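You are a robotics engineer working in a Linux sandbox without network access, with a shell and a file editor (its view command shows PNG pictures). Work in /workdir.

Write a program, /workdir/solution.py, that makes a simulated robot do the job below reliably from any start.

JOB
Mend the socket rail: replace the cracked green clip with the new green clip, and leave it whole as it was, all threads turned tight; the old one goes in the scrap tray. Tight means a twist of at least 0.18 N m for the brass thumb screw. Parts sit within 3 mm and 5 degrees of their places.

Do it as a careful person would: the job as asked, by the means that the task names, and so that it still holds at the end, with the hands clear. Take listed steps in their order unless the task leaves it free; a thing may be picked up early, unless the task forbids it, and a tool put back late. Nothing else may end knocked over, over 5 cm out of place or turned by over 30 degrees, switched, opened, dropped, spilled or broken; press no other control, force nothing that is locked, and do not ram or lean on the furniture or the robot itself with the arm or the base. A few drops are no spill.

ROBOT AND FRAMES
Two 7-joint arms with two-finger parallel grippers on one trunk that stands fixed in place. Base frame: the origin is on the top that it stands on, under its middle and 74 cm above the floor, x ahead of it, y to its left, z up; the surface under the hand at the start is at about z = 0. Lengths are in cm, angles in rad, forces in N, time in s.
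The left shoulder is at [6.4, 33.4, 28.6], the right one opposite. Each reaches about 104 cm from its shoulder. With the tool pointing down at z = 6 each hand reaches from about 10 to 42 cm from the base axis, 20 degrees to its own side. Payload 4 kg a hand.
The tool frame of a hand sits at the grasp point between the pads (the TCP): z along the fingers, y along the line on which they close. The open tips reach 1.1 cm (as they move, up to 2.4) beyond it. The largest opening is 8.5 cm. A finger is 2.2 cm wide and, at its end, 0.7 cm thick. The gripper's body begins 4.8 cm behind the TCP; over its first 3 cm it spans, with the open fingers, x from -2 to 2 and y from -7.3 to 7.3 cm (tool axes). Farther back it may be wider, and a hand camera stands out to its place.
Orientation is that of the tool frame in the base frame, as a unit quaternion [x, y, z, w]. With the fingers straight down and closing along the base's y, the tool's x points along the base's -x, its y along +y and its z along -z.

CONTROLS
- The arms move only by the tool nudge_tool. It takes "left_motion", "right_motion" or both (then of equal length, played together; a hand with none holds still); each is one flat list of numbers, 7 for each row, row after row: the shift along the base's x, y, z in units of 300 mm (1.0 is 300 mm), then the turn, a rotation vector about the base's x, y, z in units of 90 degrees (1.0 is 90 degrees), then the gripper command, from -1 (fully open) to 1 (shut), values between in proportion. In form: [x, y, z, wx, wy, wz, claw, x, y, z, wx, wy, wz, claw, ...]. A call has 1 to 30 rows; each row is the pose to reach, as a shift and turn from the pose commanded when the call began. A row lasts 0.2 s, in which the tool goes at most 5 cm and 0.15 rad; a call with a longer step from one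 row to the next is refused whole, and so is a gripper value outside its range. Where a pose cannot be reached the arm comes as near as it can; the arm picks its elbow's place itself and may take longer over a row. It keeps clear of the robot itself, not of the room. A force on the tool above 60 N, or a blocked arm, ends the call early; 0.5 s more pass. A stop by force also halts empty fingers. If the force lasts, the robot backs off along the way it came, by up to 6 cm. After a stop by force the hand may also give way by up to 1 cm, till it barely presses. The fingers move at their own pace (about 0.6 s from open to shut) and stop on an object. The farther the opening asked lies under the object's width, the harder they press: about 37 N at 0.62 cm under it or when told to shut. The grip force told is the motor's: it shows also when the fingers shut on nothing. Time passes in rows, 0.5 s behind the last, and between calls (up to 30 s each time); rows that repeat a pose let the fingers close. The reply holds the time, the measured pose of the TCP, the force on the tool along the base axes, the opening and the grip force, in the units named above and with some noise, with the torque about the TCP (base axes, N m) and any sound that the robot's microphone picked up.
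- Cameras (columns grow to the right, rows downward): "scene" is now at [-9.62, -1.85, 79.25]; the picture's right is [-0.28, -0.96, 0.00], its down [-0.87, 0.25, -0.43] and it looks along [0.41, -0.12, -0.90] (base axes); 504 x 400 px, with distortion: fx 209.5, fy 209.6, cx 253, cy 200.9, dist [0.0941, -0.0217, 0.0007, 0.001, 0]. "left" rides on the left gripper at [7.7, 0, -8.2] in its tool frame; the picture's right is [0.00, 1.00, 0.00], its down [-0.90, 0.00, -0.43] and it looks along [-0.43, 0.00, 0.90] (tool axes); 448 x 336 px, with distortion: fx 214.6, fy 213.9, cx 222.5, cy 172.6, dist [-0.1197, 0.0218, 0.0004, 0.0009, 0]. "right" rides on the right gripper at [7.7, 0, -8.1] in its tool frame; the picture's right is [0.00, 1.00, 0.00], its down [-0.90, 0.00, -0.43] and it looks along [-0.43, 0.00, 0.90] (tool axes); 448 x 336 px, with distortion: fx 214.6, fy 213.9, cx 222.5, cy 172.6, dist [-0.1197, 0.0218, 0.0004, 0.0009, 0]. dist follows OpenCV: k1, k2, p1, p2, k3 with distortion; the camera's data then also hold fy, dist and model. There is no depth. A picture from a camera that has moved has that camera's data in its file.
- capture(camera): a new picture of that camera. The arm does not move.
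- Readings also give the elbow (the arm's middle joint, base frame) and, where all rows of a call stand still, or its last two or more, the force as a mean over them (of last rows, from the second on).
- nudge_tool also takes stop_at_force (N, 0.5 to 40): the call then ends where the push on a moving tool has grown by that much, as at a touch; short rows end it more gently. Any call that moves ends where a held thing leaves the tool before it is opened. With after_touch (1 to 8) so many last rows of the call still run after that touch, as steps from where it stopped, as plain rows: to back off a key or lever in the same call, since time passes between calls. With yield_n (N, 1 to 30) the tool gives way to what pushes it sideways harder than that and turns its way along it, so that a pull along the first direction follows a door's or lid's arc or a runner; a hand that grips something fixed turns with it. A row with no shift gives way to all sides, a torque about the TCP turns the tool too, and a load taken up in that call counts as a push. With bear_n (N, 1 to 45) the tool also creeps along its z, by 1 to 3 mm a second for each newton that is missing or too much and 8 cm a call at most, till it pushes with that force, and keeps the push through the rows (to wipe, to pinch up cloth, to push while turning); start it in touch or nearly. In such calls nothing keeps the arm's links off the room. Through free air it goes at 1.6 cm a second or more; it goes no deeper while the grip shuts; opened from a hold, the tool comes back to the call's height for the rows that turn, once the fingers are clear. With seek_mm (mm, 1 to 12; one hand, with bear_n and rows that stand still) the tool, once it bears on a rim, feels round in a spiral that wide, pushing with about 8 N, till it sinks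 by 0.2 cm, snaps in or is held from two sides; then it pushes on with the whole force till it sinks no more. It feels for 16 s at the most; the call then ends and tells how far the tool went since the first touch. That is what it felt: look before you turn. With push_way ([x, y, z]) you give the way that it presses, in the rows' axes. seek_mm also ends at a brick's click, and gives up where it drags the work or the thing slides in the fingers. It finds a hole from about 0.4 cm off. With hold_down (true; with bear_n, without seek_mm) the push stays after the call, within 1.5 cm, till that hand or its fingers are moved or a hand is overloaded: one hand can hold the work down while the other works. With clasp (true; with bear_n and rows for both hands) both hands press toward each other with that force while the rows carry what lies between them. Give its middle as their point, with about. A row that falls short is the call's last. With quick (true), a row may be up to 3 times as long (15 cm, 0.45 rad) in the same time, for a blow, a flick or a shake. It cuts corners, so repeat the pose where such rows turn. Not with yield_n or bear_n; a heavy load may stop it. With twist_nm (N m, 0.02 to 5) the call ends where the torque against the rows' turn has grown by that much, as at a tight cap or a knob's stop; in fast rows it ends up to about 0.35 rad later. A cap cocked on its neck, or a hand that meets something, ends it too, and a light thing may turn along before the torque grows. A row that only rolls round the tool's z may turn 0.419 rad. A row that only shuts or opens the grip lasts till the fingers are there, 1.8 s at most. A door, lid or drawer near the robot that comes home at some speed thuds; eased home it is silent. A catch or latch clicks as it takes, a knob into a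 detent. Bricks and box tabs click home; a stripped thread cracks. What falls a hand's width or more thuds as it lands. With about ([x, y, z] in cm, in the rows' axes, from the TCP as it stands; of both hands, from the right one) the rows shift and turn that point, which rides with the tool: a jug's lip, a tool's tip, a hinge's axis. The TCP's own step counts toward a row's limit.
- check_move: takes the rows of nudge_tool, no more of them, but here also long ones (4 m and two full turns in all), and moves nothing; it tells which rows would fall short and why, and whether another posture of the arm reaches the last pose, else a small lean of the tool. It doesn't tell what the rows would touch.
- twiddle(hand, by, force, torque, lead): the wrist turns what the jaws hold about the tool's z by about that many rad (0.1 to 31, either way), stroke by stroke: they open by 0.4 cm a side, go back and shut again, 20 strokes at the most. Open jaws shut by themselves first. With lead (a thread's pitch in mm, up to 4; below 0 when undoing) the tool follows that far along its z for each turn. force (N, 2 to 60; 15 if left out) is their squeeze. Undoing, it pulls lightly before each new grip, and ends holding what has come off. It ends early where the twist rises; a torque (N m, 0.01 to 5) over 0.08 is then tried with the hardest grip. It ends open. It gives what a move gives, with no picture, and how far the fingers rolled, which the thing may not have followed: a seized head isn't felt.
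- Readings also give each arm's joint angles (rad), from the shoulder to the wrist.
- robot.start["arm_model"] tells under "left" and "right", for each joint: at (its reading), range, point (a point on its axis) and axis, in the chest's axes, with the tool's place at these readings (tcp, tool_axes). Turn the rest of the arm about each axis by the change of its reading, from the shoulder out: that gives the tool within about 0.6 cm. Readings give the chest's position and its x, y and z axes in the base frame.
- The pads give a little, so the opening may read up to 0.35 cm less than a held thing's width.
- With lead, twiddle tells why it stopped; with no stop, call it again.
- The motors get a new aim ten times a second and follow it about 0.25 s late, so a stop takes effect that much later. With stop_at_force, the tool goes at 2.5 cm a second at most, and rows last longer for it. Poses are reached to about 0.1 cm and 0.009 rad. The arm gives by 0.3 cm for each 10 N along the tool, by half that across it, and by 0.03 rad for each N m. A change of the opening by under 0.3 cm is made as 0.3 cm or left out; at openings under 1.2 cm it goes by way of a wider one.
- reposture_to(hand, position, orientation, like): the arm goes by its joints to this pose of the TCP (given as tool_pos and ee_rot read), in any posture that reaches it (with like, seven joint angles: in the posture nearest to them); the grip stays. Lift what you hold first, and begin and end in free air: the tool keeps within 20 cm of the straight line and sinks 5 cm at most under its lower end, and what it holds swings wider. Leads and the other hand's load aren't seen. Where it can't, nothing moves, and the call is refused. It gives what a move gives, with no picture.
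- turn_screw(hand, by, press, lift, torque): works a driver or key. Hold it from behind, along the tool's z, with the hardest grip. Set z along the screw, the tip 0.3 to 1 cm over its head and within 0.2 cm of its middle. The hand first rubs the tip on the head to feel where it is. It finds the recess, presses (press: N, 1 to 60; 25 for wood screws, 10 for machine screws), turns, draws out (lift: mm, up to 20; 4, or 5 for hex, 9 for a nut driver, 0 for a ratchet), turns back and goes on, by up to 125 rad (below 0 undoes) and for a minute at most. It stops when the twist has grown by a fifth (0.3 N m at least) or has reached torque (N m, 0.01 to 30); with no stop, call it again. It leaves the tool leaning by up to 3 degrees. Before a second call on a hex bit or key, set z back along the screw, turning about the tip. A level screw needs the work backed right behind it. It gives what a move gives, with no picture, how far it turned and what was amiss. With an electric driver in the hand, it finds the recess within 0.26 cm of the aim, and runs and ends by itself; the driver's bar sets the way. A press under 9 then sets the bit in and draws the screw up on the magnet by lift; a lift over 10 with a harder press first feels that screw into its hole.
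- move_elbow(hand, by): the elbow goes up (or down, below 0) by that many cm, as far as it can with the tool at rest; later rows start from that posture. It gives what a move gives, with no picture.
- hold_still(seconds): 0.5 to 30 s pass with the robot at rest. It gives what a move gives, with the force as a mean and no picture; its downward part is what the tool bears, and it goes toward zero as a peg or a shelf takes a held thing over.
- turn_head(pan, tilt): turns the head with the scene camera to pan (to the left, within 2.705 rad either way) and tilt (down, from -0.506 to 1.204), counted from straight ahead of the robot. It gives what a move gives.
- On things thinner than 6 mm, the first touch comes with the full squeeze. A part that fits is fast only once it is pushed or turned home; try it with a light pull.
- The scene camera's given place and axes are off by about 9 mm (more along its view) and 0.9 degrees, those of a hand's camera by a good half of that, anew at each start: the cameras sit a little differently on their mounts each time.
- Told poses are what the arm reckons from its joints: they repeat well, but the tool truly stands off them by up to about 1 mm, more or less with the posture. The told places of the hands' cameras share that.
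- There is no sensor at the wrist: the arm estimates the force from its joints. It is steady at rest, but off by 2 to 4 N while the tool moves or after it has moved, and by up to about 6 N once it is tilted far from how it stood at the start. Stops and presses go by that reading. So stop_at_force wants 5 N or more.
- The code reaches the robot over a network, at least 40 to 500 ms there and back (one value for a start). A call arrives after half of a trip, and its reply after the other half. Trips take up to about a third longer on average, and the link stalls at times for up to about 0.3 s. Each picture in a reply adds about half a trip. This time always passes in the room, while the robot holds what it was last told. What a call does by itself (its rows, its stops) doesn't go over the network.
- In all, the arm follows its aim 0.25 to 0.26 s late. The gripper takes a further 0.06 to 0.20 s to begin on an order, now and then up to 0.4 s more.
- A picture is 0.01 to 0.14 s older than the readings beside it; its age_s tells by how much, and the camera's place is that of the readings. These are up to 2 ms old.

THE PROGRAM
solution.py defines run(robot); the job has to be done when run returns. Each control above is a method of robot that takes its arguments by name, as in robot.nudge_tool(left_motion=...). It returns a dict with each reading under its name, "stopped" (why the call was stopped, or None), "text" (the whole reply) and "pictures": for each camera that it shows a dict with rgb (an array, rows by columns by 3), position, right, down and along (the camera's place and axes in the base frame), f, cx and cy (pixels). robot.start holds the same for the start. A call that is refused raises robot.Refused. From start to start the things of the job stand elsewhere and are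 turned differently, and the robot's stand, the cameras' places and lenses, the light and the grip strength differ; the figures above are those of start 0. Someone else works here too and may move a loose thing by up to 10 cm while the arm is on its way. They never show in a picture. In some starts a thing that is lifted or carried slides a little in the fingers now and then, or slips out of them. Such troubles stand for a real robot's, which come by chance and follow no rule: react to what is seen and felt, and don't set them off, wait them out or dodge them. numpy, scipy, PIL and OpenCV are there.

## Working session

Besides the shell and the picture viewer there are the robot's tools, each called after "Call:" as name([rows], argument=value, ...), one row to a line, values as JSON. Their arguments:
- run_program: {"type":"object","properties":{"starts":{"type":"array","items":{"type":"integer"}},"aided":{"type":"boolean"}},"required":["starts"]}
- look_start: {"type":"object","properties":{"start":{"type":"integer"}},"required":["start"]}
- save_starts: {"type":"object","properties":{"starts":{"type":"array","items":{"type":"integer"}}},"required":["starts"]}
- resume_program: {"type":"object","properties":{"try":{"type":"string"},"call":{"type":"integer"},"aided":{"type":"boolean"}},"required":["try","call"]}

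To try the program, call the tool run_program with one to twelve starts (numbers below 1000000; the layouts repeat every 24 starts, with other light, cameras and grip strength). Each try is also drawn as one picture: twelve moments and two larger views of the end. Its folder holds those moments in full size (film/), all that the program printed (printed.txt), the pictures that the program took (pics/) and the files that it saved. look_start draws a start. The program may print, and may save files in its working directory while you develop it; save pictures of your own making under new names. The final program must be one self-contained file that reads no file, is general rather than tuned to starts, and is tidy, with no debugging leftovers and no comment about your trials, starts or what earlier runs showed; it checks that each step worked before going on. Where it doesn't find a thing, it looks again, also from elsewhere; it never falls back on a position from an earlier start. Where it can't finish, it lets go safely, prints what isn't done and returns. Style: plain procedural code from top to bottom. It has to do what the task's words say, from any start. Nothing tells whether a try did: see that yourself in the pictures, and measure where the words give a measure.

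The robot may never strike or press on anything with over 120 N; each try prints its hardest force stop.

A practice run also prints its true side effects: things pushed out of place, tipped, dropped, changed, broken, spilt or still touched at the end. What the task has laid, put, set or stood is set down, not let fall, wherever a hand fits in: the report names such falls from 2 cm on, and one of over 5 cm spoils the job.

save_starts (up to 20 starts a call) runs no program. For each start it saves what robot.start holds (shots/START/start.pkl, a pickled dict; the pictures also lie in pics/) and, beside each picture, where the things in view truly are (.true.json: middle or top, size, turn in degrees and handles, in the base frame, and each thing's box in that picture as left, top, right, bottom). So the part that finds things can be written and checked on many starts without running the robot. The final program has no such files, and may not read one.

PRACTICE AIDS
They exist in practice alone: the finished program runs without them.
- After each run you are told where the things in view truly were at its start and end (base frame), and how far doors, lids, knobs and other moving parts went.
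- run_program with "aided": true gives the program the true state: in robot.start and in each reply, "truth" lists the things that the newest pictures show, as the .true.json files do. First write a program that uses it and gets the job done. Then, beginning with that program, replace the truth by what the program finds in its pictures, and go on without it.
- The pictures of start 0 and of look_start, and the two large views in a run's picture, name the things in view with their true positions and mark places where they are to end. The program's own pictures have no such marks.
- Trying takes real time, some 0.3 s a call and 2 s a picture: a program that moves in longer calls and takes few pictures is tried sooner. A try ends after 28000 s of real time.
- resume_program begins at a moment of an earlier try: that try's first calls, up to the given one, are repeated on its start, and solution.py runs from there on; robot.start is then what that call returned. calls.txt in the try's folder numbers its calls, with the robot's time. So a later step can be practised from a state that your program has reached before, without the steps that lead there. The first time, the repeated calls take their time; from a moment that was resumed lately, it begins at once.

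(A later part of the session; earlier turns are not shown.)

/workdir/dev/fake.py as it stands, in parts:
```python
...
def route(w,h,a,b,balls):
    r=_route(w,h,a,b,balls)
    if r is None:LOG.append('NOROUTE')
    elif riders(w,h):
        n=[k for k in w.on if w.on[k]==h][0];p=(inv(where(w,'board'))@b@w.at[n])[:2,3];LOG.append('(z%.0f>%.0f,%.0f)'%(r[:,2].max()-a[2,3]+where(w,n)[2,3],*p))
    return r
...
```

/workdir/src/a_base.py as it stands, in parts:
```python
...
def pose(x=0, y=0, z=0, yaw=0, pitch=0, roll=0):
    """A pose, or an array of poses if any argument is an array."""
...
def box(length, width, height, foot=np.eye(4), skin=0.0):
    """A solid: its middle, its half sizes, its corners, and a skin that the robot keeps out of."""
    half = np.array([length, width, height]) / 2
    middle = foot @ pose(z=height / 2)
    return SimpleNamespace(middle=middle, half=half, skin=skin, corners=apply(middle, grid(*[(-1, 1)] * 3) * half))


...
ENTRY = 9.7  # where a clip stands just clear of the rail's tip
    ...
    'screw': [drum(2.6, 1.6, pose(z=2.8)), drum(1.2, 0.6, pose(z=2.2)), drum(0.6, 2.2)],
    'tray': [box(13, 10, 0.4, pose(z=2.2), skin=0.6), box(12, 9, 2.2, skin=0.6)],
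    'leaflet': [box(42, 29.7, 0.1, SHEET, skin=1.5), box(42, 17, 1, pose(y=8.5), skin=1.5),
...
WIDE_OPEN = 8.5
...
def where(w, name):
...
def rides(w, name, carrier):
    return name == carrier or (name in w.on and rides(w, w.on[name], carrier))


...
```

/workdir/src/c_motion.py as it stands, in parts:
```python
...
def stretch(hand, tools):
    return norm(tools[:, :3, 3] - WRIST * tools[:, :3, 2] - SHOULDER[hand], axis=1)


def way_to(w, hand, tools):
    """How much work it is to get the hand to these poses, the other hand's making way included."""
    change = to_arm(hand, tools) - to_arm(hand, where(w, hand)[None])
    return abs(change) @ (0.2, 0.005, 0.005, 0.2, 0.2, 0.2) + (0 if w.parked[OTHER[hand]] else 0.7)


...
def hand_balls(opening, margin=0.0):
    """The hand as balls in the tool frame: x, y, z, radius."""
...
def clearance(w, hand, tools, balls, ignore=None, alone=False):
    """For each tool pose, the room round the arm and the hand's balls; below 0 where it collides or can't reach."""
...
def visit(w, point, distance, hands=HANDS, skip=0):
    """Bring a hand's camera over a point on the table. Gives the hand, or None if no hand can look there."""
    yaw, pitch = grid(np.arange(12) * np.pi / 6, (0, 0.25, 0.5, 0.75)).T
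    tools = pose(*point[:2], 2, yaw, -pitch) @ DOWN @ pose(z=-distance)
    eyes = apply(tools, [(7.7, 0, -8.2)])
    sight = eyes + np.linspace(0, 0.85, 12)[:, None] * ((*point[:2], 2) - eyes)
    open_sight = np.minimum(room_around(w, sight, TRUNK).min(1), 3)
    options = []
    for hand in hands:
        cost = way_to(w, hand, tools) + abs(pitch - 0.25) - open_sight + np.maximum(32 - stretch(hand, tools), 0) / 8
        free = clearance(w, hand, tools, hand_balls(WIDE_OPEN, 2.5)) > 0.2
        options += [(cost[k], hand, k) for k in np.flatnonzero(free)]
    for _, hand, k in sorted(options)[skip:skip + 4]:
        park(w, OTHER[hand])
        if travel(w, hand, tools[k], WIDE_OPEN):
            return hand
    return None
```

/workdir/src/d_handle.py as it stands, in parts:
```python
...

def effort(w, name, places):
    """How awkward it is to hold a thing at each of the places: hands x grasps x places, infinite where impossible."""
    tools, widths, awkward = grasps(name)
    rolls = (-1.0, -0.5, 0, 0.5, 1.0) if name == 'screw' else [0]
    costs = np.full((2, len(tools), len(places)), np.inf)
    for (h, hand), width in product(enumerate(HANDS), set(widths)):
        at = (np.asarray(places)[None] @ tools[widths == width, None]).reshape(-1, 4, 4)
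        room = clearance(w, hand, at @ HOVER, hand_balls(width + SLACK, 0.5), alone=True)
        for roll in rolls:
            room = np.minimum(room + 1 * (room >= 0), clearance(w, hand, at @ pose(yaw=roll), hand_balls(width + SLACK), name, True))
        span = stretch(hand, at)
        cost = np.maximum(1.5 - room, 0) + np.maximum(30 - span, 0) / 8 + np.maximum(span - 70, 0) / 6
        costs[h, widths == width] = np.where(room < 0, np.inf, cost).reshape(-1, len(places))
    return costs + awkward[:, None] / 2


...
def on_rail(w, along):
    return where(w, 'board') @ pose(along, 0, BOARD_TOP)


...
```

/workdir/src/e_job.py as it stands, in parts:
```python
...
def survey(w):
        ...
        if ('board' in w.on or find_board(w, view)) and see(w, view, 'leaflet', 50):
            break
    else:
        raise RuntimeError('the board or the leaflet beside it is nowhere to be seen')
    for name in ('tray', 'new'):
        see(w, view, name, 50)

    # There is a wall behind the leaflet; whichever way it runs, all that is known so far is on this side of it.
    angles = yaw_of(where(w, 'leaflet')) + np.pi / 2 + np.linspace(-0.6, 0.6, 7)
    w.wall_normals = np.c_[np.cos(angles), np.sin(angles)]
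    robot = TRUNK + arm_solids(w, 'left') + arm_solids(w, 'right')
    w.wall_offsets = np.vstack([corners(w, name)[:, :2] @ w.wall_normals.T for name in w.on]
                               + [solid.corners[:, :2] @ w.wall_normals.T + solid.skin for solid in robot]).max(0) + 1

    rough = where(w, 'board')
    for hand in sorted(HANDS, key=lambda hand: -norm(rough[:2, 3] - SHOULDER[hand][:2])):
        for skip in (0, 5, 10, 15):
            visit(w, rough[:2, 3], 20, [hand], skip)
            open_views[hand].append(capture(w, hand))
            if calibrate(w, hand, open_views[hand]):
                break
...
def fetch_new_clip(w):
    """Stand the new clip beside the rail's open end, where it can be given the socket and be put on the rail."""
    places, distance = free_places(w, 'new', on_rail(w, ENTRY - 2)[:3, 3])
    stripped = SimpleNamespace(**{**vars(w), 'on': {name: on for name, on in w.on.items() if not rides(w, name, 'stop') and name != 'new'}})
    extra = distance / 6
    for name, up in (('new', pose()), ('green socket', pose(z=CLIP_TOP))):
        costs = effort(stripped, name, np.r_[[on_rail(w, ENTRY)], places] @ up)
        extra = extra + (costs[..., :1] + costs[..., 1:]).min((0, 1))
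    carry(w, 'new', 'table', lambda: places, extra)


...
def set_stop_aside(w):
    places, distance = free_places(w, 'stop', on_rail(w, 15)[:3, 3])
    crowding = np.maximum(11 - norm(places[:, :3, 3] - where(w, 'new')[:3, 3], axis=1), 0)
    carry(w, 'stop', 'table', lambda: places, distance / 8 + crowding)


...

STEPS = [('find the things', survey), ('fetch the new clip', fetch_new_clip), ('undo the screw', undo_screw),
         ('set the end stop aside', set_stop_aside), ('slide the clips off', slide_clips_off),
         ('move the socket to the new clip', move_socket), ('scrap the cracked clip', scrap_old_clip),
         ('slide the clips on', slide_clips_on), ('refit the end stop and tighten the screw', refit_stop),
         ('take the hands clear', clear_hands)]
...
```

```bash
cd /workdir; python - <<'E'
a=open('src/a_base.py').read()
a=a.replace("'tray': [box(13, 10, 0.4, pose(z=2.2), skin=0.6), box(12, 9, 2.2, skin=0.6)],","""'tray': [box(13, 10, 0.4, pose(z=2.2), skin=-np.inf)] + [box(13, 0.4, 2.6, pose(y=y), 0.4) for y in (-4.8, 4.8)]
            + [box(0.4, 10, 2.6, pose(x), 0.4) for x in (-6.3, 6.3)],""")
open('src/a_base.py','w').write(a)
e=open('src/e_job.py').read()
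e=e.replace("np.linspace(-0.6, 0.6, 7)","np.linspace(-0.5, 0.5, 7)").replace("for solid in robot]).max(0) + 1","for solid in robot]).max(0) + 2")
e=e.replace("""    stripped = SimpleNamespace(**{**vars(w), 'on': {name: on for name, on in w.on.items() if not rides(w, name, 'stop') and name != 'new'}})
""","").replace("effort(stripped,","effort(w,")
e=e.replace("""('fetch the new clip', fetch_new_clip), ('undo""","('undo").replace("('slide the clips off', slide_clips_off),\n","('slide the clips off', slide_clips_off),\n         ('fetch the new clip', fetch_new_clip),\n")
e=e.replace("    extra = distance / 6\n","    extra = distance / 6 + norm(places[:, :3, 3] - where(w, 'new')[:3, 3], axis=1) / 15\n").replace("on_rail(w, ENTRY - 2)","on_rail(w, ENTRY)").replace("on_rail(w, 15)","on_rail(w, 17)")
open('src/e_job.py','w').write(e)
c=open('src/c_motion.py').read()
c=c.replace("""        cost = way_to(w, hand, tools) + abs(pitch - 0.25) - open_sight + np.maximum(32 - stretch(hand, tools), 0) / 8
        free = clearance(w, hand, tools, hand_balls(WIDE_OPEN, 2.5)) > 0.2
        options += [(cost[k], hand, k) for k in np.flatnonzero(free)]""","""        room = clearance(w, hand, tools, hand_balls(WIDE_OPEN, 0.5), alone=True).clip(0, 4)
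        cramped = np.maximum(32 - stretch(hand, tools), 0) / 8
        cost = way_to(w, hand, tools) + abs(pitch - 0.25) + cramped - open_sight - room / 2
        options += [(cost[k], hand, k) for k in np.flatnonzero(room)]""")
open('src/c_motion.py','w').write(c)
E
sed -i "s/LOG.append('NOROUTE')/LOG.append('NOROUTE-'+sys._getframe(2).f_code.co_name)/" dev/fake.py
cat > fk.sh <<'E'
export OMP_NUM_THREADS=1 OPENBLAS_NUM_THREADS=1; python dev/fake.py $(seq 0 11) > /tmp/f1.txt 2>&1 & python dev/fake.py $(seq 12 23) > /tmp/f2.txt 2>&1; wait; cat /tmp/f1.txt /tmp/f2.txt | sed 's/Not done.*//; s/The socket rail is mended.//' | paste - - | cut -c1-300
E
bash fk.sh
```

```text
0 	    sto:L0/0 (z4>15,9) blu:L0/0 ora:L0/0 cra:L0/0 NOROUTE-approach new:L180/0 (z1>-6,-15) gre:L-135/0 (z6>-6,-15) cra:L0/34 (z4>35,11) new:L0/0 (z5>10,0) new:L0/0 ora:L0/0 blu:L0/0 sto:L0/0 (z4>13,0) scr:L0/0 sim 356 cpu 3
1 	    sto:R0/0 (z4>18,9) blu:R0/0 ora:R0/0 cra:R0/0 new:L0/0 (z5>6,9) gre:L0/11 (z6>6,9) cra:R0/0 (z9>33,-7) new:R0/0 (z5>10,-0) new:R0/0 ora:R0/0 blu:R0/0 sto:R0/0 (z4>13,-0) scr:R0/0 sim 343 cpu 1
2 	    sto:R0/0 (z4>18,-9) blu:R0/0 ora:R0/0 cra:R180/17 new:L0/0 (z1>0,-9) gre:L0/11 (z6>-0,-9) cra:R0/0 (z9>31,-8) new:L0/9 (z5>10,-0) new:L0/17 ora:L0/17 blu:R0/0 sto:R0/0 (z4>13,-0) scr:R0/0 sim 375 cpu 1
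3 	    sto:L0/0 (z4>18,-9) blu:L0/0 ora:L0/0 cra:L0/0 new:L180/0 (z2>3,-9) gre:L180/0 (z6>3,-9) cra:R180/0 (z4>24,-20) new:R180/0 (z5>10,0) new:R180/17 ora:R-180/9 blu:R-180/9 sto:R180/0 (z4>13,0) scr:R180/0 sim 338 cpu 1
4 	    sto:L0/0 (z4>12,-9) blu:L0/0 ora:L0/0 cra:L0/0 new:L0/0 (z5>6,9) gre:L0/0 (z6>6,9) cra:R-180/17 (z9>46,-4) new:L0/0 (z5>10,0) new:L0/0 ora:L0/0 blu:L0/0 sto:L0/0 (z4>13,0) scr:L0/0 sim 361 cpu 2
5 Stopped because the right hand finds no way to a resting place. 	    NOROUTE-<genexpr> NOROUTE-<genexpr> NOROUTE-<genexpr> NOROUTE-<genexpr> NOROUTE-<genexpr> NOROUTE-<genexpr> NOROUTE-<genexpr> NOROUTE-<genexpr> sim 11 cpu 10
6 	    sto:R0/0 (z4>18,9) blu:R0/0 ora:R180/17 cra:L0/9 new:L0/0 (z9>6,9) gre:L0/11 (z6>6,9) cra:R0/0 (z9>34,-5) new:R0/0 (z5>10,-0) new:L0/9 ora:L0/17 blu:L0/26 sto:L0/17 (z4>13,0) scr:R30/0 sim 382 cpu 1
7 Stopped because the right hand finds no way to a resting place. 	    NOROUTE-<genexpr> NOROUTE-<genexpr> NOROUTE-<genexpr> NOROUTE-<genexpr> NOROUTE-<genexpr> NOROUTE-<genexpr> NOROUTE-<genexpr> NOROUTE-<genexpr> sim 3 cpu 9
8 Stopped because the new clip is nowhere to be seen. 	    NOROUTE-<genexpr> NOROUTE-<genexpr> NOROUTE-<genexpr> NOROUTE-<genexpr> sim 116 cpu 6
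9 	    sto:L0/0 (z4>9,-9) blu:L0/0 ora:L0/0 cra:L0/0 new:L180/0 (z1>0,-9) gre:L135/0 (z6>0,-9) cra:R180/0 (z9>31,-9) new:L180/0 (z5>10,0) new:L180/0 ora:L180/0 blu:L180/0 sto:L180/0 (z4>13,0) scr:L180/0 sim 338 cpu 1
10 	    sto:R0/0 (z4>18,9) blu:R0/0 ora:R0/0 cra:L0/9 new:L0/9 (z21>6,9) gre:L0/11 (z6>6,9) cra:R0/0 (z5>29,-15) new:R0/0 (z5>10,0) new:R180/9 ora:R180/0 blu:R180/0 sto:R180/0 (z4>13,-0) scr:R120/0 sim 362 cpu 2
11 	    sto:R0/0 (z4>18,9) blu:R0/0 ora:R0/0 cra:R0/0 new:L-90/17 (z2>6,-9) gre:L-135/0 (z6>6,-9) cra:R0/0 (z9>32,-1) new:L0/0 (z5>10,-0) new:L0/0 ora:L0/9 blu:L0/9 sto:L0/9 (z4>13,-0) scr:L0/0 sim 353 cpu 1
12 Stopped because the right hand finds no way to a resting place. 	    NOROUTE-<genexpr> NOROUTE-<genexpr> NOROUTE-<genexpr> NOROUTE-<genexpr> NOROUTE-<genexpr> NOROUTE-<genexpr> NOROUTE-<genexpr> NOROUTE-<genexpr> sim 3 cpu 9
13 	    sto:R180/0 (z4>15,-9) blu:R180/0 ora:R180/0 cra:R180/9 new:R180/17 (z1>6,-9) gre:R180/0 (z6>6,-9) cra:R180/0 (z9>29,-8) new:R180/0 (z5>10,-0) new:R180/9 ora:R180/0 blu:R180/0 sto:R180/0 (z4>13,-0) scr:R180/0 sim 329 cpu 1
14 Stopped because the right hand finds no way to a resting place. 	    NOROUTE-<genexpr> NOROUTE-<genexpr> NOROUTE-<genexpr> NOROUTE-<genexpr> NOROUTE-<genexpr> NOROUTE-<genexpr> NOROUTE-<genexpr> NOROUTE-<genexpr> sim 9 cpu 10
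15 	    sto:L0/0 (z4>18,9) blu:L0/0 ora:L0/0 cra:R180/0 new:R180/0 (z1>6,-9) gre:R180/0 (z6>6,-9) cra:L0/0 (z9>30,-4) new:L180/0 (z5>10,-0) new:L180/9 ora:L180/0 blu:L180/0 sto:L180/0 (z4>13,0) scr:L120/0 sim 360 cpu 1
16 Stopped because no way. 	    sto:L0/0 (z4>30,9) blu:L0/0 ora:L0/0 cra:L0/0 new:L180/0 (z1>0,-9) gre:L135/0 (z6>-0,-9) cra:R180/0 (z9>29,-8) new:R180/17 NOROUTE-set_down sim 220 cpu 2
17 	    sto:R0/0 (z4>18,-9) blu:R0/0 ora:L0/9 cra:L0/0 new:L0/0 (z1>6,9) gre:L0/0 (z6>6,9) cra:R0/0 (z5>27,-23) new:R0/0 (z5>10,0) new:L0/0 ora:L0/9 blu:L0/17 sto:R0/0 (z4>13,0) scr:R0/0 sim 363 cpu 1
18 Stopped because the right hand finds no way to a resting place. 	    NOROUTE-<genexpr> NOROUTE-<genexpr> NOROUTE-<genexpr> NOROUTE-<genexpr> NOROUTE-<genexpr> NOROUTE-<genexpr> NOROUTE-<genexpr> NOROUTE-<genexpr> sim 10 cpu 11
19 Traceback (most recent call last):	  File "/workdir/dev/fake.py", line 45, in <module>
    LOG=[];r=Fake(s%24);t=time.time();print(s,end=' ');run(r);print('   ',*LOG,'sim',round(r.t),'cpu',round(time.time()-t),flush=True)	                                                       ~~~^^^
  File "/workdir/src/e_job.py", line 165, in run	    step(w)
    ~~~~^^^	  File "/workdir/src/e_job.py", line 83, in undo_screw
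    hand, grasp, width, _ = approach(w, 'screw', lambda: [on_rail(w, HOLE + 3)])	    ^^^^^^^^^^^^^^^^^^^^^
TypeError: cannot unpack non-iterable NoneType object	
```

```bash
cd /workdir && ls -la . src dev && wc -l src/*.py && cat src/a_base.py
```

```text
.:
total 52
drwxr-xr-x  8 agent agent 4096 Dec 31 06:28 .
drwxr-xr-x 22 root  root  4096 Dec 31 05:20 ..
drwxr-xr-x  2 agent agent 4096 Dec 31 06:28 dev
-rw-r--r--  1 agent agent  268 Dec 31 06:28 fk.sh
-rw-r--r--  1 agent agent  894 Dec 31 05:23 lay.py
-rwxr-xr-x  1 agent agent   46 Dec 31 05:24 mk.sh
drwxr-xr-x  2 agent agent 4096 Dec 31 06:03 pics
drwxr-xr-x 10 agent agent 4096 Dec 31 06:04 runs
drwxr-xr-x 26 agent agent 4096 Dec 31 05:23 shots
-rw-r--r--  1 agent agent 7148 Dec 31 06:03 solution.py
drwxr-xr-x  2 agent agent 4096 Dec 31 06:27 src
drwxr-xr-x  3 agent agent 4096 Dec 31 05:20 start0

dev:
total 148
drwxr-xr-x 2 agent agent  4096 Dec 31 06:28 .
drwxr-xr-x 8 agent agent  4096 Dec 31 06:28 ..
-rw-r--r-- 1 agent agent  3996 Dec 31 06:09 ba.py
-rw-r--r-- 1 agent agent   440 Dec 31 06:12 cal9.pkl
-rw-r--r-- 1 agent agent 21646 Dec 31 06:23 coarse.pkl
-rw-r--r-- 1 agent agent  1313 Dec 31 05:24 e1.py
-rw-r--r-- 1 agent agent   736 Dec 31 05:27 e2.py
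-rw-r--r-- 1 agent agent  1302 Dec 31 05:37 e3.py
-rw-r--r-- 1 agent agent  2034 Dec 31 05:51 e4.py
-rw-r--r-- 1 agent agent  1411 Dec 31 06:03 e5.py
-rw-r--r-- 1 agent agent  1481 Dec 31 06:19 env.py
-rw-r--r-- 1 agent agent  2937 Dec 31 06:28 fake.py
-rw-r--r-- 1 agent agent  5533 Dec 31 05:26 layouts.pkl
-rw-r--r-- 1 agent agent  5737 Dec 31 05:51 lib.py
-rw-r--r-- 1 agent agent  1108 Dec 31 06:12 m1.py
-rw-r--r-- 1 agent agent  1674 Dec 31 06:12 m2.py
-rw-r--r-- 1 agent agent  1463 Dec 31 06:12 m3.py
-rw-r--r-- 1 agent agent  1304 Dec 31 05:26 reach.py
-rw-r--r-- 1 agent agent   724 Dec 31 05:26 sheet.py
-rw-r--r-- 1 agent agent   571 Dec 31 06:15 t1.py
-rw-r--r-- 1 agent agent   709 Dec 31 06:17 t2.py
-rw-r--r-- 1 agent agent   986 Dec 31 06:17 t3.py
-rw-r--r-- 1 agent agent   964 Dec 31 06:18 t4.py
-rw-r--r-- 1 agent agent  1001 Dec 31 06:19 t5.py
-rw-r--r-- 1 agent agent   955 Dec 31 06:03 top.py
-rw-r--r-- 1 agent agent   854 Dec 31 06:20 v0.py
-rw-r--r-- 1 agent agent  1034 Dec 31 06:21 v1.py
-rw-r--r-- 1 agent agent   544 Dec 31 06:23 v2.py
-rw-r--r-- 1 agent agent   885 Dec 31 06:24 v3.py
-rw-r--r-- 1 agent agent  1508 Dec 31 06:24 v4.py

src:
total 60
drwxr-xr-x 2 agent agent  4096 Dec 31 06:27 .
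drwxr-xr-x 8 agent agent  4096 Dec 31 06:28 ..
-rw-r--r-- 1 agent agent  6735 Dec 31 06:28 a_base.py
-rw-r--r-- 1 agent agent 10894 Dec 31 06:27 b_vision.py
-rw-r--r-- 1 agent agent  9749 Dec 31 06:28 c_motion.py
-rw-r--r-- 1 agent agent 11020 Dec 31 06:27 d_handle.py
-rw-r--r-- 1 agent agent  7452 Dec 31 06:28 e_job.py
  161 src/a_base.py
  209 src/b_vision.py
  191 src/c_motion.py
  236 src/d_handle.py
  169 src/e_job.py
  966 total
"""Mend the socket rail: swap the cracked green clip for the new one and put all the rest back as it was.

Lengths are in cm and angles in rad. A pose is a 4 x 4 matrix, in the base frame unless said otherwise.
A thing's own frame sits at the middle of its foot; the board's x runs along the rail to its open end.
`w` is what the program knows of the world: the last readings, and where each thing is and what carries it.
"""
from itertools import product
from types import SimpleNamespace

import cv2
import numpy as np
from numpy.linalg import inv, norm
from scipy.ndimage import map_coordinates
from scipy.optimize import least_squares
from scipy.spatial import ConvexHull
from scipy.spatial.transform import Rotation


# ---------------------------------------------------------------- geometry

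def pose(x=0, y=0, z=0, yaw=0, pitch=0, roll=0):
    """A pose, or an array of poses if any argument is an array."""
    values = np.stack(np.broadcast_arrays(x, y, z, yaw, pitch, roll), -1)
    flat = values.reshape(-1, 6)
    poses = np.tile(np.eye(4), (len(flat), 1, 1))
    poses[:, :3, :3] = Rotation.from_euler('ZYX', flat[:, 3:]).as_matrix()
    poses[:, :3, 3] = flat[:, :3]
    return poses.reshape(values.shape[:-1] + (4, 4))


def apply(place, points):
    return np.asarray(points, float) @ np.swapaxes(place[..., :3, :3], -1, -2) + place[..., None, :3, 3]


def yaw_of(place):
    return np.arctan2(place[1, 0], place[0, 0])


def lean_of(place):
    return np.arccos(np.clip(place[..., 2, 2], -1, 1))


def apart(a, b):
    """The distance and the angle between poses."""
    cosine = (np.sum(a[..., :3, :3] * b[..., :3, :3], (-1, -2)) - 1) / 2
    return norm(a[..., :3, 3] - b[..., :3, 3], axis=-1), np.arccos(np.clip(cosine, -1, 1))


def near(a, b, distance, angle):
    far, turned = apart(a, b)
    return (far < distance) & (turned < angle)


def grid(*axes):
    return np.array(list(product(*axes)), float)


def box(length, width, height, foot=np.eye(4), skin=0.0):
    """A solid: its middle, its half sizes, its corners, and a skin that the robot keeps out of."""
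    half = np.array([length, width, height]) / 2
    middle = foot @ pose(z=height / 2)
    return SimpleNamespace(middle=middle, half=half, skin=skin, corners=apply(middle, grid(*[(-1, 1)] * 3) * half))


def drum(diameter, height, foot=np.eye(4)):
    solid = box(0, 0, height, foot)
    angle, level = grid(np.arange(24) * np.pi / 12, (0, height)).T
    solid.half[:2] = diameter / 2
    solid.corners = apply(foot, np.c_[np.cos(angle) * diameter / 2, np.sin(angle) * diameter / 2, level])
    return solid


def rod(start, end, radius):
    x, y, z = np.subtract(end, start)
    return box(0, 0, norm([x, y, z]), pose(*start, np.arctan2(y, x), np.arctan2(np.hypot(x, y), z)), radius)


# ---------------------------------------------------------------- the things and the robot

BOARD_TOP = 2.2
CLIP_TOP = 1.6
HOLE = 8.5
SEATS = {'red': -16.1, 'white': -12.29, 'yellow': -8.48, 'cracked': -4.67, 'orange': -0.86, 'blue': 2.95, 'stop': 7.4}
SOCKETS = {'red': 1.8, 'white': 1.9, 'yellow': 2.0, 'green': 2.2, 'orange': 2.5, 'blue': 2.7}
CLIPS = ('red', 'white', 'yellow', 'cracked', 'orange', 'blue', 'new')
ENTRY = 9.7  # where a clip stands just clear of the rail's tip
HANGS = {'stop': 0.6, 'green socket': 1.2}  # how far the screw sinks when its stop is lifted; the stud's length
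TITLES = {'board': 'board', 'hole': 'screw hole', 'stop': 'end stop', 'screw': 'thumb screw', 'tray': 'scrap tray',
          'green socket': 'green socket', **{name: name + ' clip' for name in CLIPS}}
SHEET = pose(roll=np.radians(64)) @ pose(y=14.85)

# The first solid of a shape is the one that is looked for in pictures.
SHAPES = {
    'board': [box(39, 8.4, BOARD_TOP), box(25.1, 2, 0.9, pose(-5.45, 0, BOARD_TOP)),
              box(1.5, 5, 1.6, pose(-18.75, 0, BOARD_TOP))],
    'hole': [drum(0.66, 0.01)],
    'stop': [box(5, 3.4, CLIP_TOP)],
    'screw': [drum(2.6, 1.6, pose(z=2.8)), drum(1.2, 0.6, pose(z=2.2)), drum(0.6, 2.2)],
    'tray': [box(13, 10, 0.4, pose(z=2.2), skin=-np.inf)] + [box(13, 0.4, 2.6, pose(y=y), 0.4) for y in (-4.8, 4.8)]
            + [box(0.4, 10, 2.6, pose(x), 0.4) for x in (-6.3, 6.3)],
    'leaflet': [box(42, 29.7, 0.1, SHEET, skin=1.5), box(42, 17, 1, pose(y=8.5), skin=1.5),
                box(30, 8, 18, pose(y=13), skin=1.5)],
    **{name: [box(3.8, 3.4, CLIP_TOP), drum(0.9, 1.2, pose(z=CLIP_TOP))] for name in CLIPS},
    **{colour + ' socket': [drum(size, 1.0, pose(z=1.6)), drum(size, 3.6)] for colour, size in SOCKETS.items()},
}

HANDS = ('left', 'right')
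OTHER = {'left': 'right', 'right': 'left'}
SHOULDER = {'left': np.array([6, 33, 28.57]), 'right': np.array([6, -33, 28.57])}
UPPER_ARM, FOREARM, WRIST = 42.08, 31.43, 30.95
WIDE_OPEN = 8.5
SLACK = 1.3  # how much wider than a thing the fingers open
DOWN = pose(roll=np.pi)
HOVER = pose(z=-6)  # from a grasp to the pose from which the hand looks before it
HEAD = rod((-16, 0, 74), (-16, 0, 84), 10)
MAST = np.linspace((1.6, 0, 11), (-17, 0, 72), 5)
TRUNK = [drum(9.2, 9), box(19.5, 7, 4, pose(-1.5, 0, 8), skin=0.5)]
TRUNK += [rod(low, high, 2.5) for low, high in zip(MAST, MAST[1:])]
TRUNK += [rod(top * (1, 1, 0), top, 4.8) for top in SHOULDER.values()]
TRUNK += [rod(top - (0, 0, 2), top, 7) for top in SHOULDER.values()]


def where(w, name):
    if name == 'table':
        return np.eye(4)
    if name in HANDS:
        place = pose(*w.told[name + '_tool_pos'])
        place[:3, :3] = Rotation.from_quat(w.told[name + '_ee_rot']).as_matrix()
        return place
    return where(w, w.on[name]) @ w.at[name]


def note(w, name, place, on=None):
    """Remember where a thing is, and with `on` what carries it from now on."""
    w.on[name] = on or w.on.get(name, 'table')
    w.at[name] = inv(where(w, w.on[name])) @ place


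def rides(w, name, carrier):
    return name == carrier or (name in w.on and rides(w, w.on[name], carrier))


def riders(w, carrier):
    return [name for name in w.on if rides(w, name, carrier)]


def corners(w, name):
    return apply(where(w, name), np.vstack([solid.corners for solid in SHAPES[name]]))


def finger_reach(opening):
    """How far the finger tips stand out beyond the TCP."""
    return np.sqrt(5.715 ** 2 - (opening / 2 - 0.71) ** 2) - 3.645


def arm_solids(w, hand):
    tool, elbow = where(w, hand), w.told[hand + '_elbow']
    wrist, palm, camera, left, right, tips = apply(tool, [(0, 0, -WRIST), (0, 0, -8), (6, 0, -13), (0, -4.5, -5),
                                                          (0, 4.5, -5), (0, 0, -3)])
    return [rod(SHOULDER[hand], elbow, 6.5), rod(elbow, wrist, 6), rod(wrist, palm, 4.6), rod(palm, camera, 4.6),
            rod(left, right, 3.5), rod(palm, tips, 5.5)]
```

```bash
cd /workdir && cat src/b_vision.py
```

```text
# ---------------------------------------------------------------- seeing

# A colour is a range (low, high, softness) of log(R/G), log(G/B) and log brightness, each less the table's.
COLOURS = {
    'wood': ((0.12, -0.25, -3.0), (1.0, 0.34, 0.4), (0.16, 0.2, 0.3)),
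    'green': ((-2.0, -0.2, -3.0), (-0.18, 1.5, 1.0), (0.2, 0.2, 0.3)),
    'blue': ((-2.0, -2.5, -3.0), (0.1, -0.2, 1.0), (0.2, 0.3, 0.3)),
    'orange': ((0.25, 0.3, -3.0), (2.0, 2.5, 1.0), (0.2, 0.25, 0.3)),
    'brass': ((-0.2, 0.4, -3.0), (0.62, 3.5, 1.0), (0.2, 0.3, 0.3)),
    'dark': ((-0.35, -0.5, -5.0), (0.14, 0.4, -0.55), (0.2, 0.2, 0.4)),
    'black': ((-0.6, -0.6, -5.0), (0.4, 0.4, -0.85), (0.3, 0.3, 0.7)),
    'shade': ((-1.0, -1.0, -5.0), (1.5, 1.5, -1.45), (0.3, 0.3, 0.9)),
    'paper': ((-0.1, -0.2, -0.7), (0.1, -0.02, 1.5), (0.1, 0.09, 0.3)),
    'steel': ((-0.16, -0.28, -1.6), (-0.015, 0.02, 1.5), (0.05, 0.1, 0.3)),
}
COLOUR_OF = {'board': 'wood', 'hole': 'shade', 'stop': 'dark', 'screw': 'brass', 'tray': 'steel', 'leaflet': 'paper',
             'blue': 'blue', 'orange': 'orange', 'cracked': 'green', 'new': 'green', 'green socket': 'green'}

# The outline of a wide open finger and its links as the hand's camera sees it, in the tool frame.
FINGER = [[(-0.89, 4.2, -2.84), (-0.87, 4.19, 0.75), (1.06, 4.17, 0.73), (0.93, 5.06, 0.79), (0.69, 5.06, 0.48)],
          [(0.88, 5.61, -0.3), (0.98, 5.47, -2.25)],
          [(1.39, 5.12, -3.11), (1.41, 5.33, -3.29), (1.43, 5.4, -3.45)],
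          [(0.92, 5.92, -3.38), (0.9, 6.56, -3.6)],
          [(1.44, 6.69, -3.76), (1.47, 6.92, -3.86), (1.37, 7.25, -4.1)]]


def new_view(w, camera, picture):
    eye = pose(*picture['position'])
    eye[:3, :3] = Rotation.from_matrix(np.c_[picture['right'], picture['down'], picture['along']]).as_matrix()
    rgb = np.asarray(picture['rgb'], np.float32)
    log = np.log(cv2.GaussianBlur(rgb, (0, 0), 0.7) + 6)
    hue = np.dstack([log[..., 0] - log[..., 1], log[..., 1] - log[..., 2], log.mean(2)])
    hue -= np.median(hue[hue[..., 2] >= np.median(hue[..., 2])], 0)
    return SimpleNamespace(camera=camera, eye=eye @ w.trim[camera], rgb=rgb, hue=hue,
                           focal=np.array([picture['f'], picture.get('fy', picture['f'])]),
                           centre=np.array([picture['cx'], picture['cy']]), dist=picture.get('dist', [0] * 5))


def capture(w, camera):
    return new_view(w, camera, w.robot.capture(camera=camera)['pictures'][camera])


def project(view, points):
    local = (points - view.eye[:3, 3]) @ view.eye[:3, :3]
    depth = np.maximum(local[..., 2], 0.5 * np.hypot(local[..., 0], local[..., 1]) + 1e-6)
    x, y = local[..., 0] / depth, local[..., 1] / depth
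    k1, k2, p1, p2, k3 = view.dist
    r2 = x * x + y * y
    gain = 1 + r2 * (k1 + r2 * (k2 + r2 * k3)) + 2 * (p1 * y + p2 * x)
    return np.stack([x * gain + p2 * r2, y * gain + p1 * r2], -1) * view.focal + view.centre


def sample(image, pixels, outside=0.0):
    return map_coordinates(image, [pixels[..., 1], pixels[..., 0]], order=1, cval=outside)


def tint(view, colour):
    """For each pixel, from 0 to 1, how much it has that colour."""
    low, high, softness = np.array(COLOURS[colour], np.float32)
    return np.clip((np.minimum(view.hue - low, high - view.hue) / softness).min(2) + 0.5, 0, 1)


def paint(view, clouds, grow=0):
    """The pixels that the convex hulls of these clouds of points cover."""
    mask = np.zeros(view.rgb.shape[:2], np.float32)
    for points in clouds:
        ahead = points[(points - view.eye[:3, 3]) @ view.eye[:3, 2] > 0.5]
        if len(ahead) > 2:
            cv2.fillConvexPoly(mask, cv2.convexHull(np.round(project(view, ahead)).astype(np.int32)), 1)
    return cv2.dilate(mask, np.ones((2 * grow + 1,) * 2))


def clouds_of(name, place):
    return [apply(place, solid.corners) for solid in SHAPES[name]]


def hidden(w, view, name):
    """The pixels that tell nothing about a thing, because the robot or other things fill them."""
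    solids = TRUNK + [solid for hand in HANDS if hand != view.camera for solid in arm_solids(w, hand)]
    ball = grid(*[(-1, -0.4, 0.4, 1)] * 3)
    ball *= 0.85 / norm(ball, axis=1)[:, None]
    clouds = [(solid.corners[:, None] + solid.skin * ball).reshape(-1, 3) for solid in solids]
    if view.camera in HANDS:
        y = w.told[view.camera + '_gripper_width'] / 2
        z = finger_reach(2 * y)
        pad = np.vstack([grid((-1.1, 1.1), (y, y + 0.8), (z, z - 5)), grid((-0.7, 0.7), [y + 1.4], (z - 1, z - 5))])
        links = np.vstack([grid((-1.9, 1.9), (y - 0.1, y + 3), [z - 4.2]), grid((-1.9, 1.9), (0.6, 7), [-7.5])])
        clouds += [apply(where(w, view.camera), part * (1, side, 1)) for part in (pad, links) for side in (-1, 1)]
    for other in w.on:
        if not rides(w, name, other) and other not in ('board', 'hole') and (other, name) != ('tray', 'cracked'):
            clouds += clouds_of(other, where(w, other))
    return paint(view, clouds, grow=3)


def spot(w, view, name, around, spread):
    """Coarse search: the pose within `spread` of `around` at which a thing best covers its colour, or None."""
    solid = SHAPES[name][0]
    margin = np.clip(solid.half[1] / 3, 0.7, 1.0)
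    ring = grid(*[np.linspace(-1, 1, 9)] * 2, [0])
    ring = ring[abs(ring).max(1) == 1]
    colour = cv2.morphologyEx(tint(view, COLOUR_OF[name]), cv2.MORPH_CLOSE, np.ones((5, 5)))
    evidence = (colour - 0.5) * (1 - hidden(w, view, name))

    def along_ring(size):
        return sample(evidence, project(view, apply(places @ solid.middle, ring * size)))

    steps = np.arange(-spread, spread, 1.5 * margin)
    seeds = grid(steps, steps)
    seeds = seeds[norm(seeds, axis=1) < spread] + around[:2, 3]
    places = pose(*seeds.T, around[2, 3])
    filled = np.maximum(along_ring(0.6 * solid.half[1]), 0).mean(1)
    order = np.argsort(along_ring(1.4 * solid.half[0]).mean(1) / 2 - filled)
    seeds = seeds[order[filled[order] > 0.12][:1500]]
    if len(seeds) == 0:
        return None
    turn = 1.5 * margin / solid.half[0]
    yaws = yaw_of(around) + np.arange(-np.pi / 2, np.pi / 2, turn)
    guesses = np.c_[np.repeat(seeds, len(yaws), 0), np.tile(yaws, len(seeds))]
    for scale in (0.7, 0.5, 0.3, 0.15, 0):
        places = pose(guesses[:, 0], guesses[:, 1], around[2, 3], guesses[:, 2])
        score = np.mean(along_ring(solid.half - margin) - along_ring(solid.half + margin), 1)
        best = np.argsort(-score)[:12]
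        guesses = (guesses[best, None] + grid(*[(-1, 0, 1)] * 3) * scale * (margin, margin, turn)).reshape(-1, 3)
    return places[best[0]] if score[best[0]] > 0.27 else None


def trace(line, step):
    """Points along a polyline, each with a second point just ahead of it."""
    run = np.r_[0, np.cumsum(norm(np.diff(line, axis=0), axis=1))]
    at = np.arange(step / 2, run[-1] - 0.02, step)[:, None] + (0, 0.01)
    return np.stack([np.interp(at, run, axis) for axis in np.transpose(line)], -1)


def outline(view, name, place):
    """The silhouette of a thing at a pose, anticlockwise in the picture, in the thing's own frame."""
    solid = SHAPES[name][0]
    rays = apply(place, solid.corners) - view.eye[:3, 3]
    ring = ConvexHull(rays[:, :2] / -rays[:, 2:]).vertices
    return trace(solid.corners[np.r_[ring, ring[0]]], 0.07 * np.sqrt(solid.half[0]))


def edges(view, colour, blind, points, radius):
    """Where the colour ends, within `radius` pixels of each traced point: pixels, normals, in view, found."""
    pixels = project(view, points)
    along = pixels[:, 1] - pixels[:, 0]
    normals = np.c_[-along[:, 1], along[:, 0]] / (norm(along, axis=1)[:, None] + 1e-9)
    steps = np.arange(-radius - 3, radius + 3.01, 0.25)
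    strips = pixels[:, :1] + normals[:, None] * steps[:, None]
    share = sample(colour, strips)
    rgb = np.stack([sample(view.rgb[..., k], strips) for k in range(3)], -1)
    covered = sample(blind, strips, 1) > 0
    fall = (share[:, :-20] - share[:, 20:]) * ~covered[:, 10:-10]
    strength = np.maximum(fall, 0) * norm(rgb[:, 14:-6] - rgb[:, 6:-14], axis=2)
    peak = strength.argmax(1)
    weight = strength ** 4 * (abs(np.arange(strength.shape[1]) - peak[:, None]) <= 4) + 1e-9
    offset = weight @ steps[10:-10] / weight.sum(1)
    found = fall[np.arange(len(peak)), peak] > 0.3
    return pixels[:, 0] + normals * offset[:, None], normals, ~covered[:, len(steps) // 2], found


def align(view, colour, blind, trace_at, guess, axes, doubt, radii):
    """Fit an outline to the picture. `doubt` is how far the pose may be off, as pose() values in `axes`.

    Gives the pose, the share of the outline in view that lies on an edge, and the share of it that is in view.
    """
    free = np.flatnonzero(doubt)
    scales = np.diag(doubt)[free]
    relative = inv(axes) @ guess
    shift = np.zeros(len(free))

    def placed(values):
        return axes @ pose(*(values @ scales)) @ relative

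    def misfit(values):
        return np.sum((project(view, apply(placed(values), points[:, 0])) - pixels) * normals, 1)

    for radius in radii:
        points = trace_at(placed(shift))
        pixels, normals, shown, found = edges(view, colour, blind, apply(placed(shift), points), radius)
        shift = least_squares(lambda values: np.r_[misfit(values)[found], np.tile(values, 9) * 0.2], shift,
                              loss='cauchy', f_scale=radius / 3, max_nfev=12).x
    matched = found & shown & (abs(misfit(shift)) < 1.5)
    return placed(shift), matched.sum() / max(shown.sum(), 20), shown.mean()


def fit(w, view, name, guess, doubt=0.5):
    """Fine search: the pose of a resting thing near `guess`, and from 0 to 1 how well the picture bears it out."""
    first = np.clip(round(1.5 * doubt * view.focal[0] / norm(guess[:3, 3] - view.eye[:3, 3])), 4, 30)
    place, support, _ = align(view, tint(view, COLOUR_OF[name]), hidden(w, view, name),
                              lambda at: outline(view, name, at), guess, pose(*guess[:3, 3]),
                              (doubt, doubt, 0, doubt / SHAPES[name][0].half[0] / 2, 0, 0), (first, first // 2 + 1, 3, 2))
    return place, support


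def calibrate(w, hand, views):
    """Find how a hand's camera really sits from the outline of the open fingers, which all its views share."""
    view = SimpleNamespace(**vars(views[-1]))
    view.rgb = np.mean([each.rgb for each in views], 0)
    view.hue = np.mean([each.hue for each in views], 0)
    lines = [np.array(line)[::-side] * (1, side, 1) for line in FINGER for side in (1, -1)]
    points = np.vstack([trace(line, 0.04)[2:-2] for line in lines])
    tool, black = where(w, hand), tint(view, 'black')
    seen, support, _ = align(view, black, 0 * black, lambda at: points, tool, view.eye,
                             (0.4, 0.4, 0.6, 0.01, 0.01, 0.01), (24, 18, 12, 8, 4, 2, 2))
    if support > 0.85:
        w.trim[hand] = inv(view.eye) @ tool @ inv(seen) @ view.eye
    return support > 0.85
```

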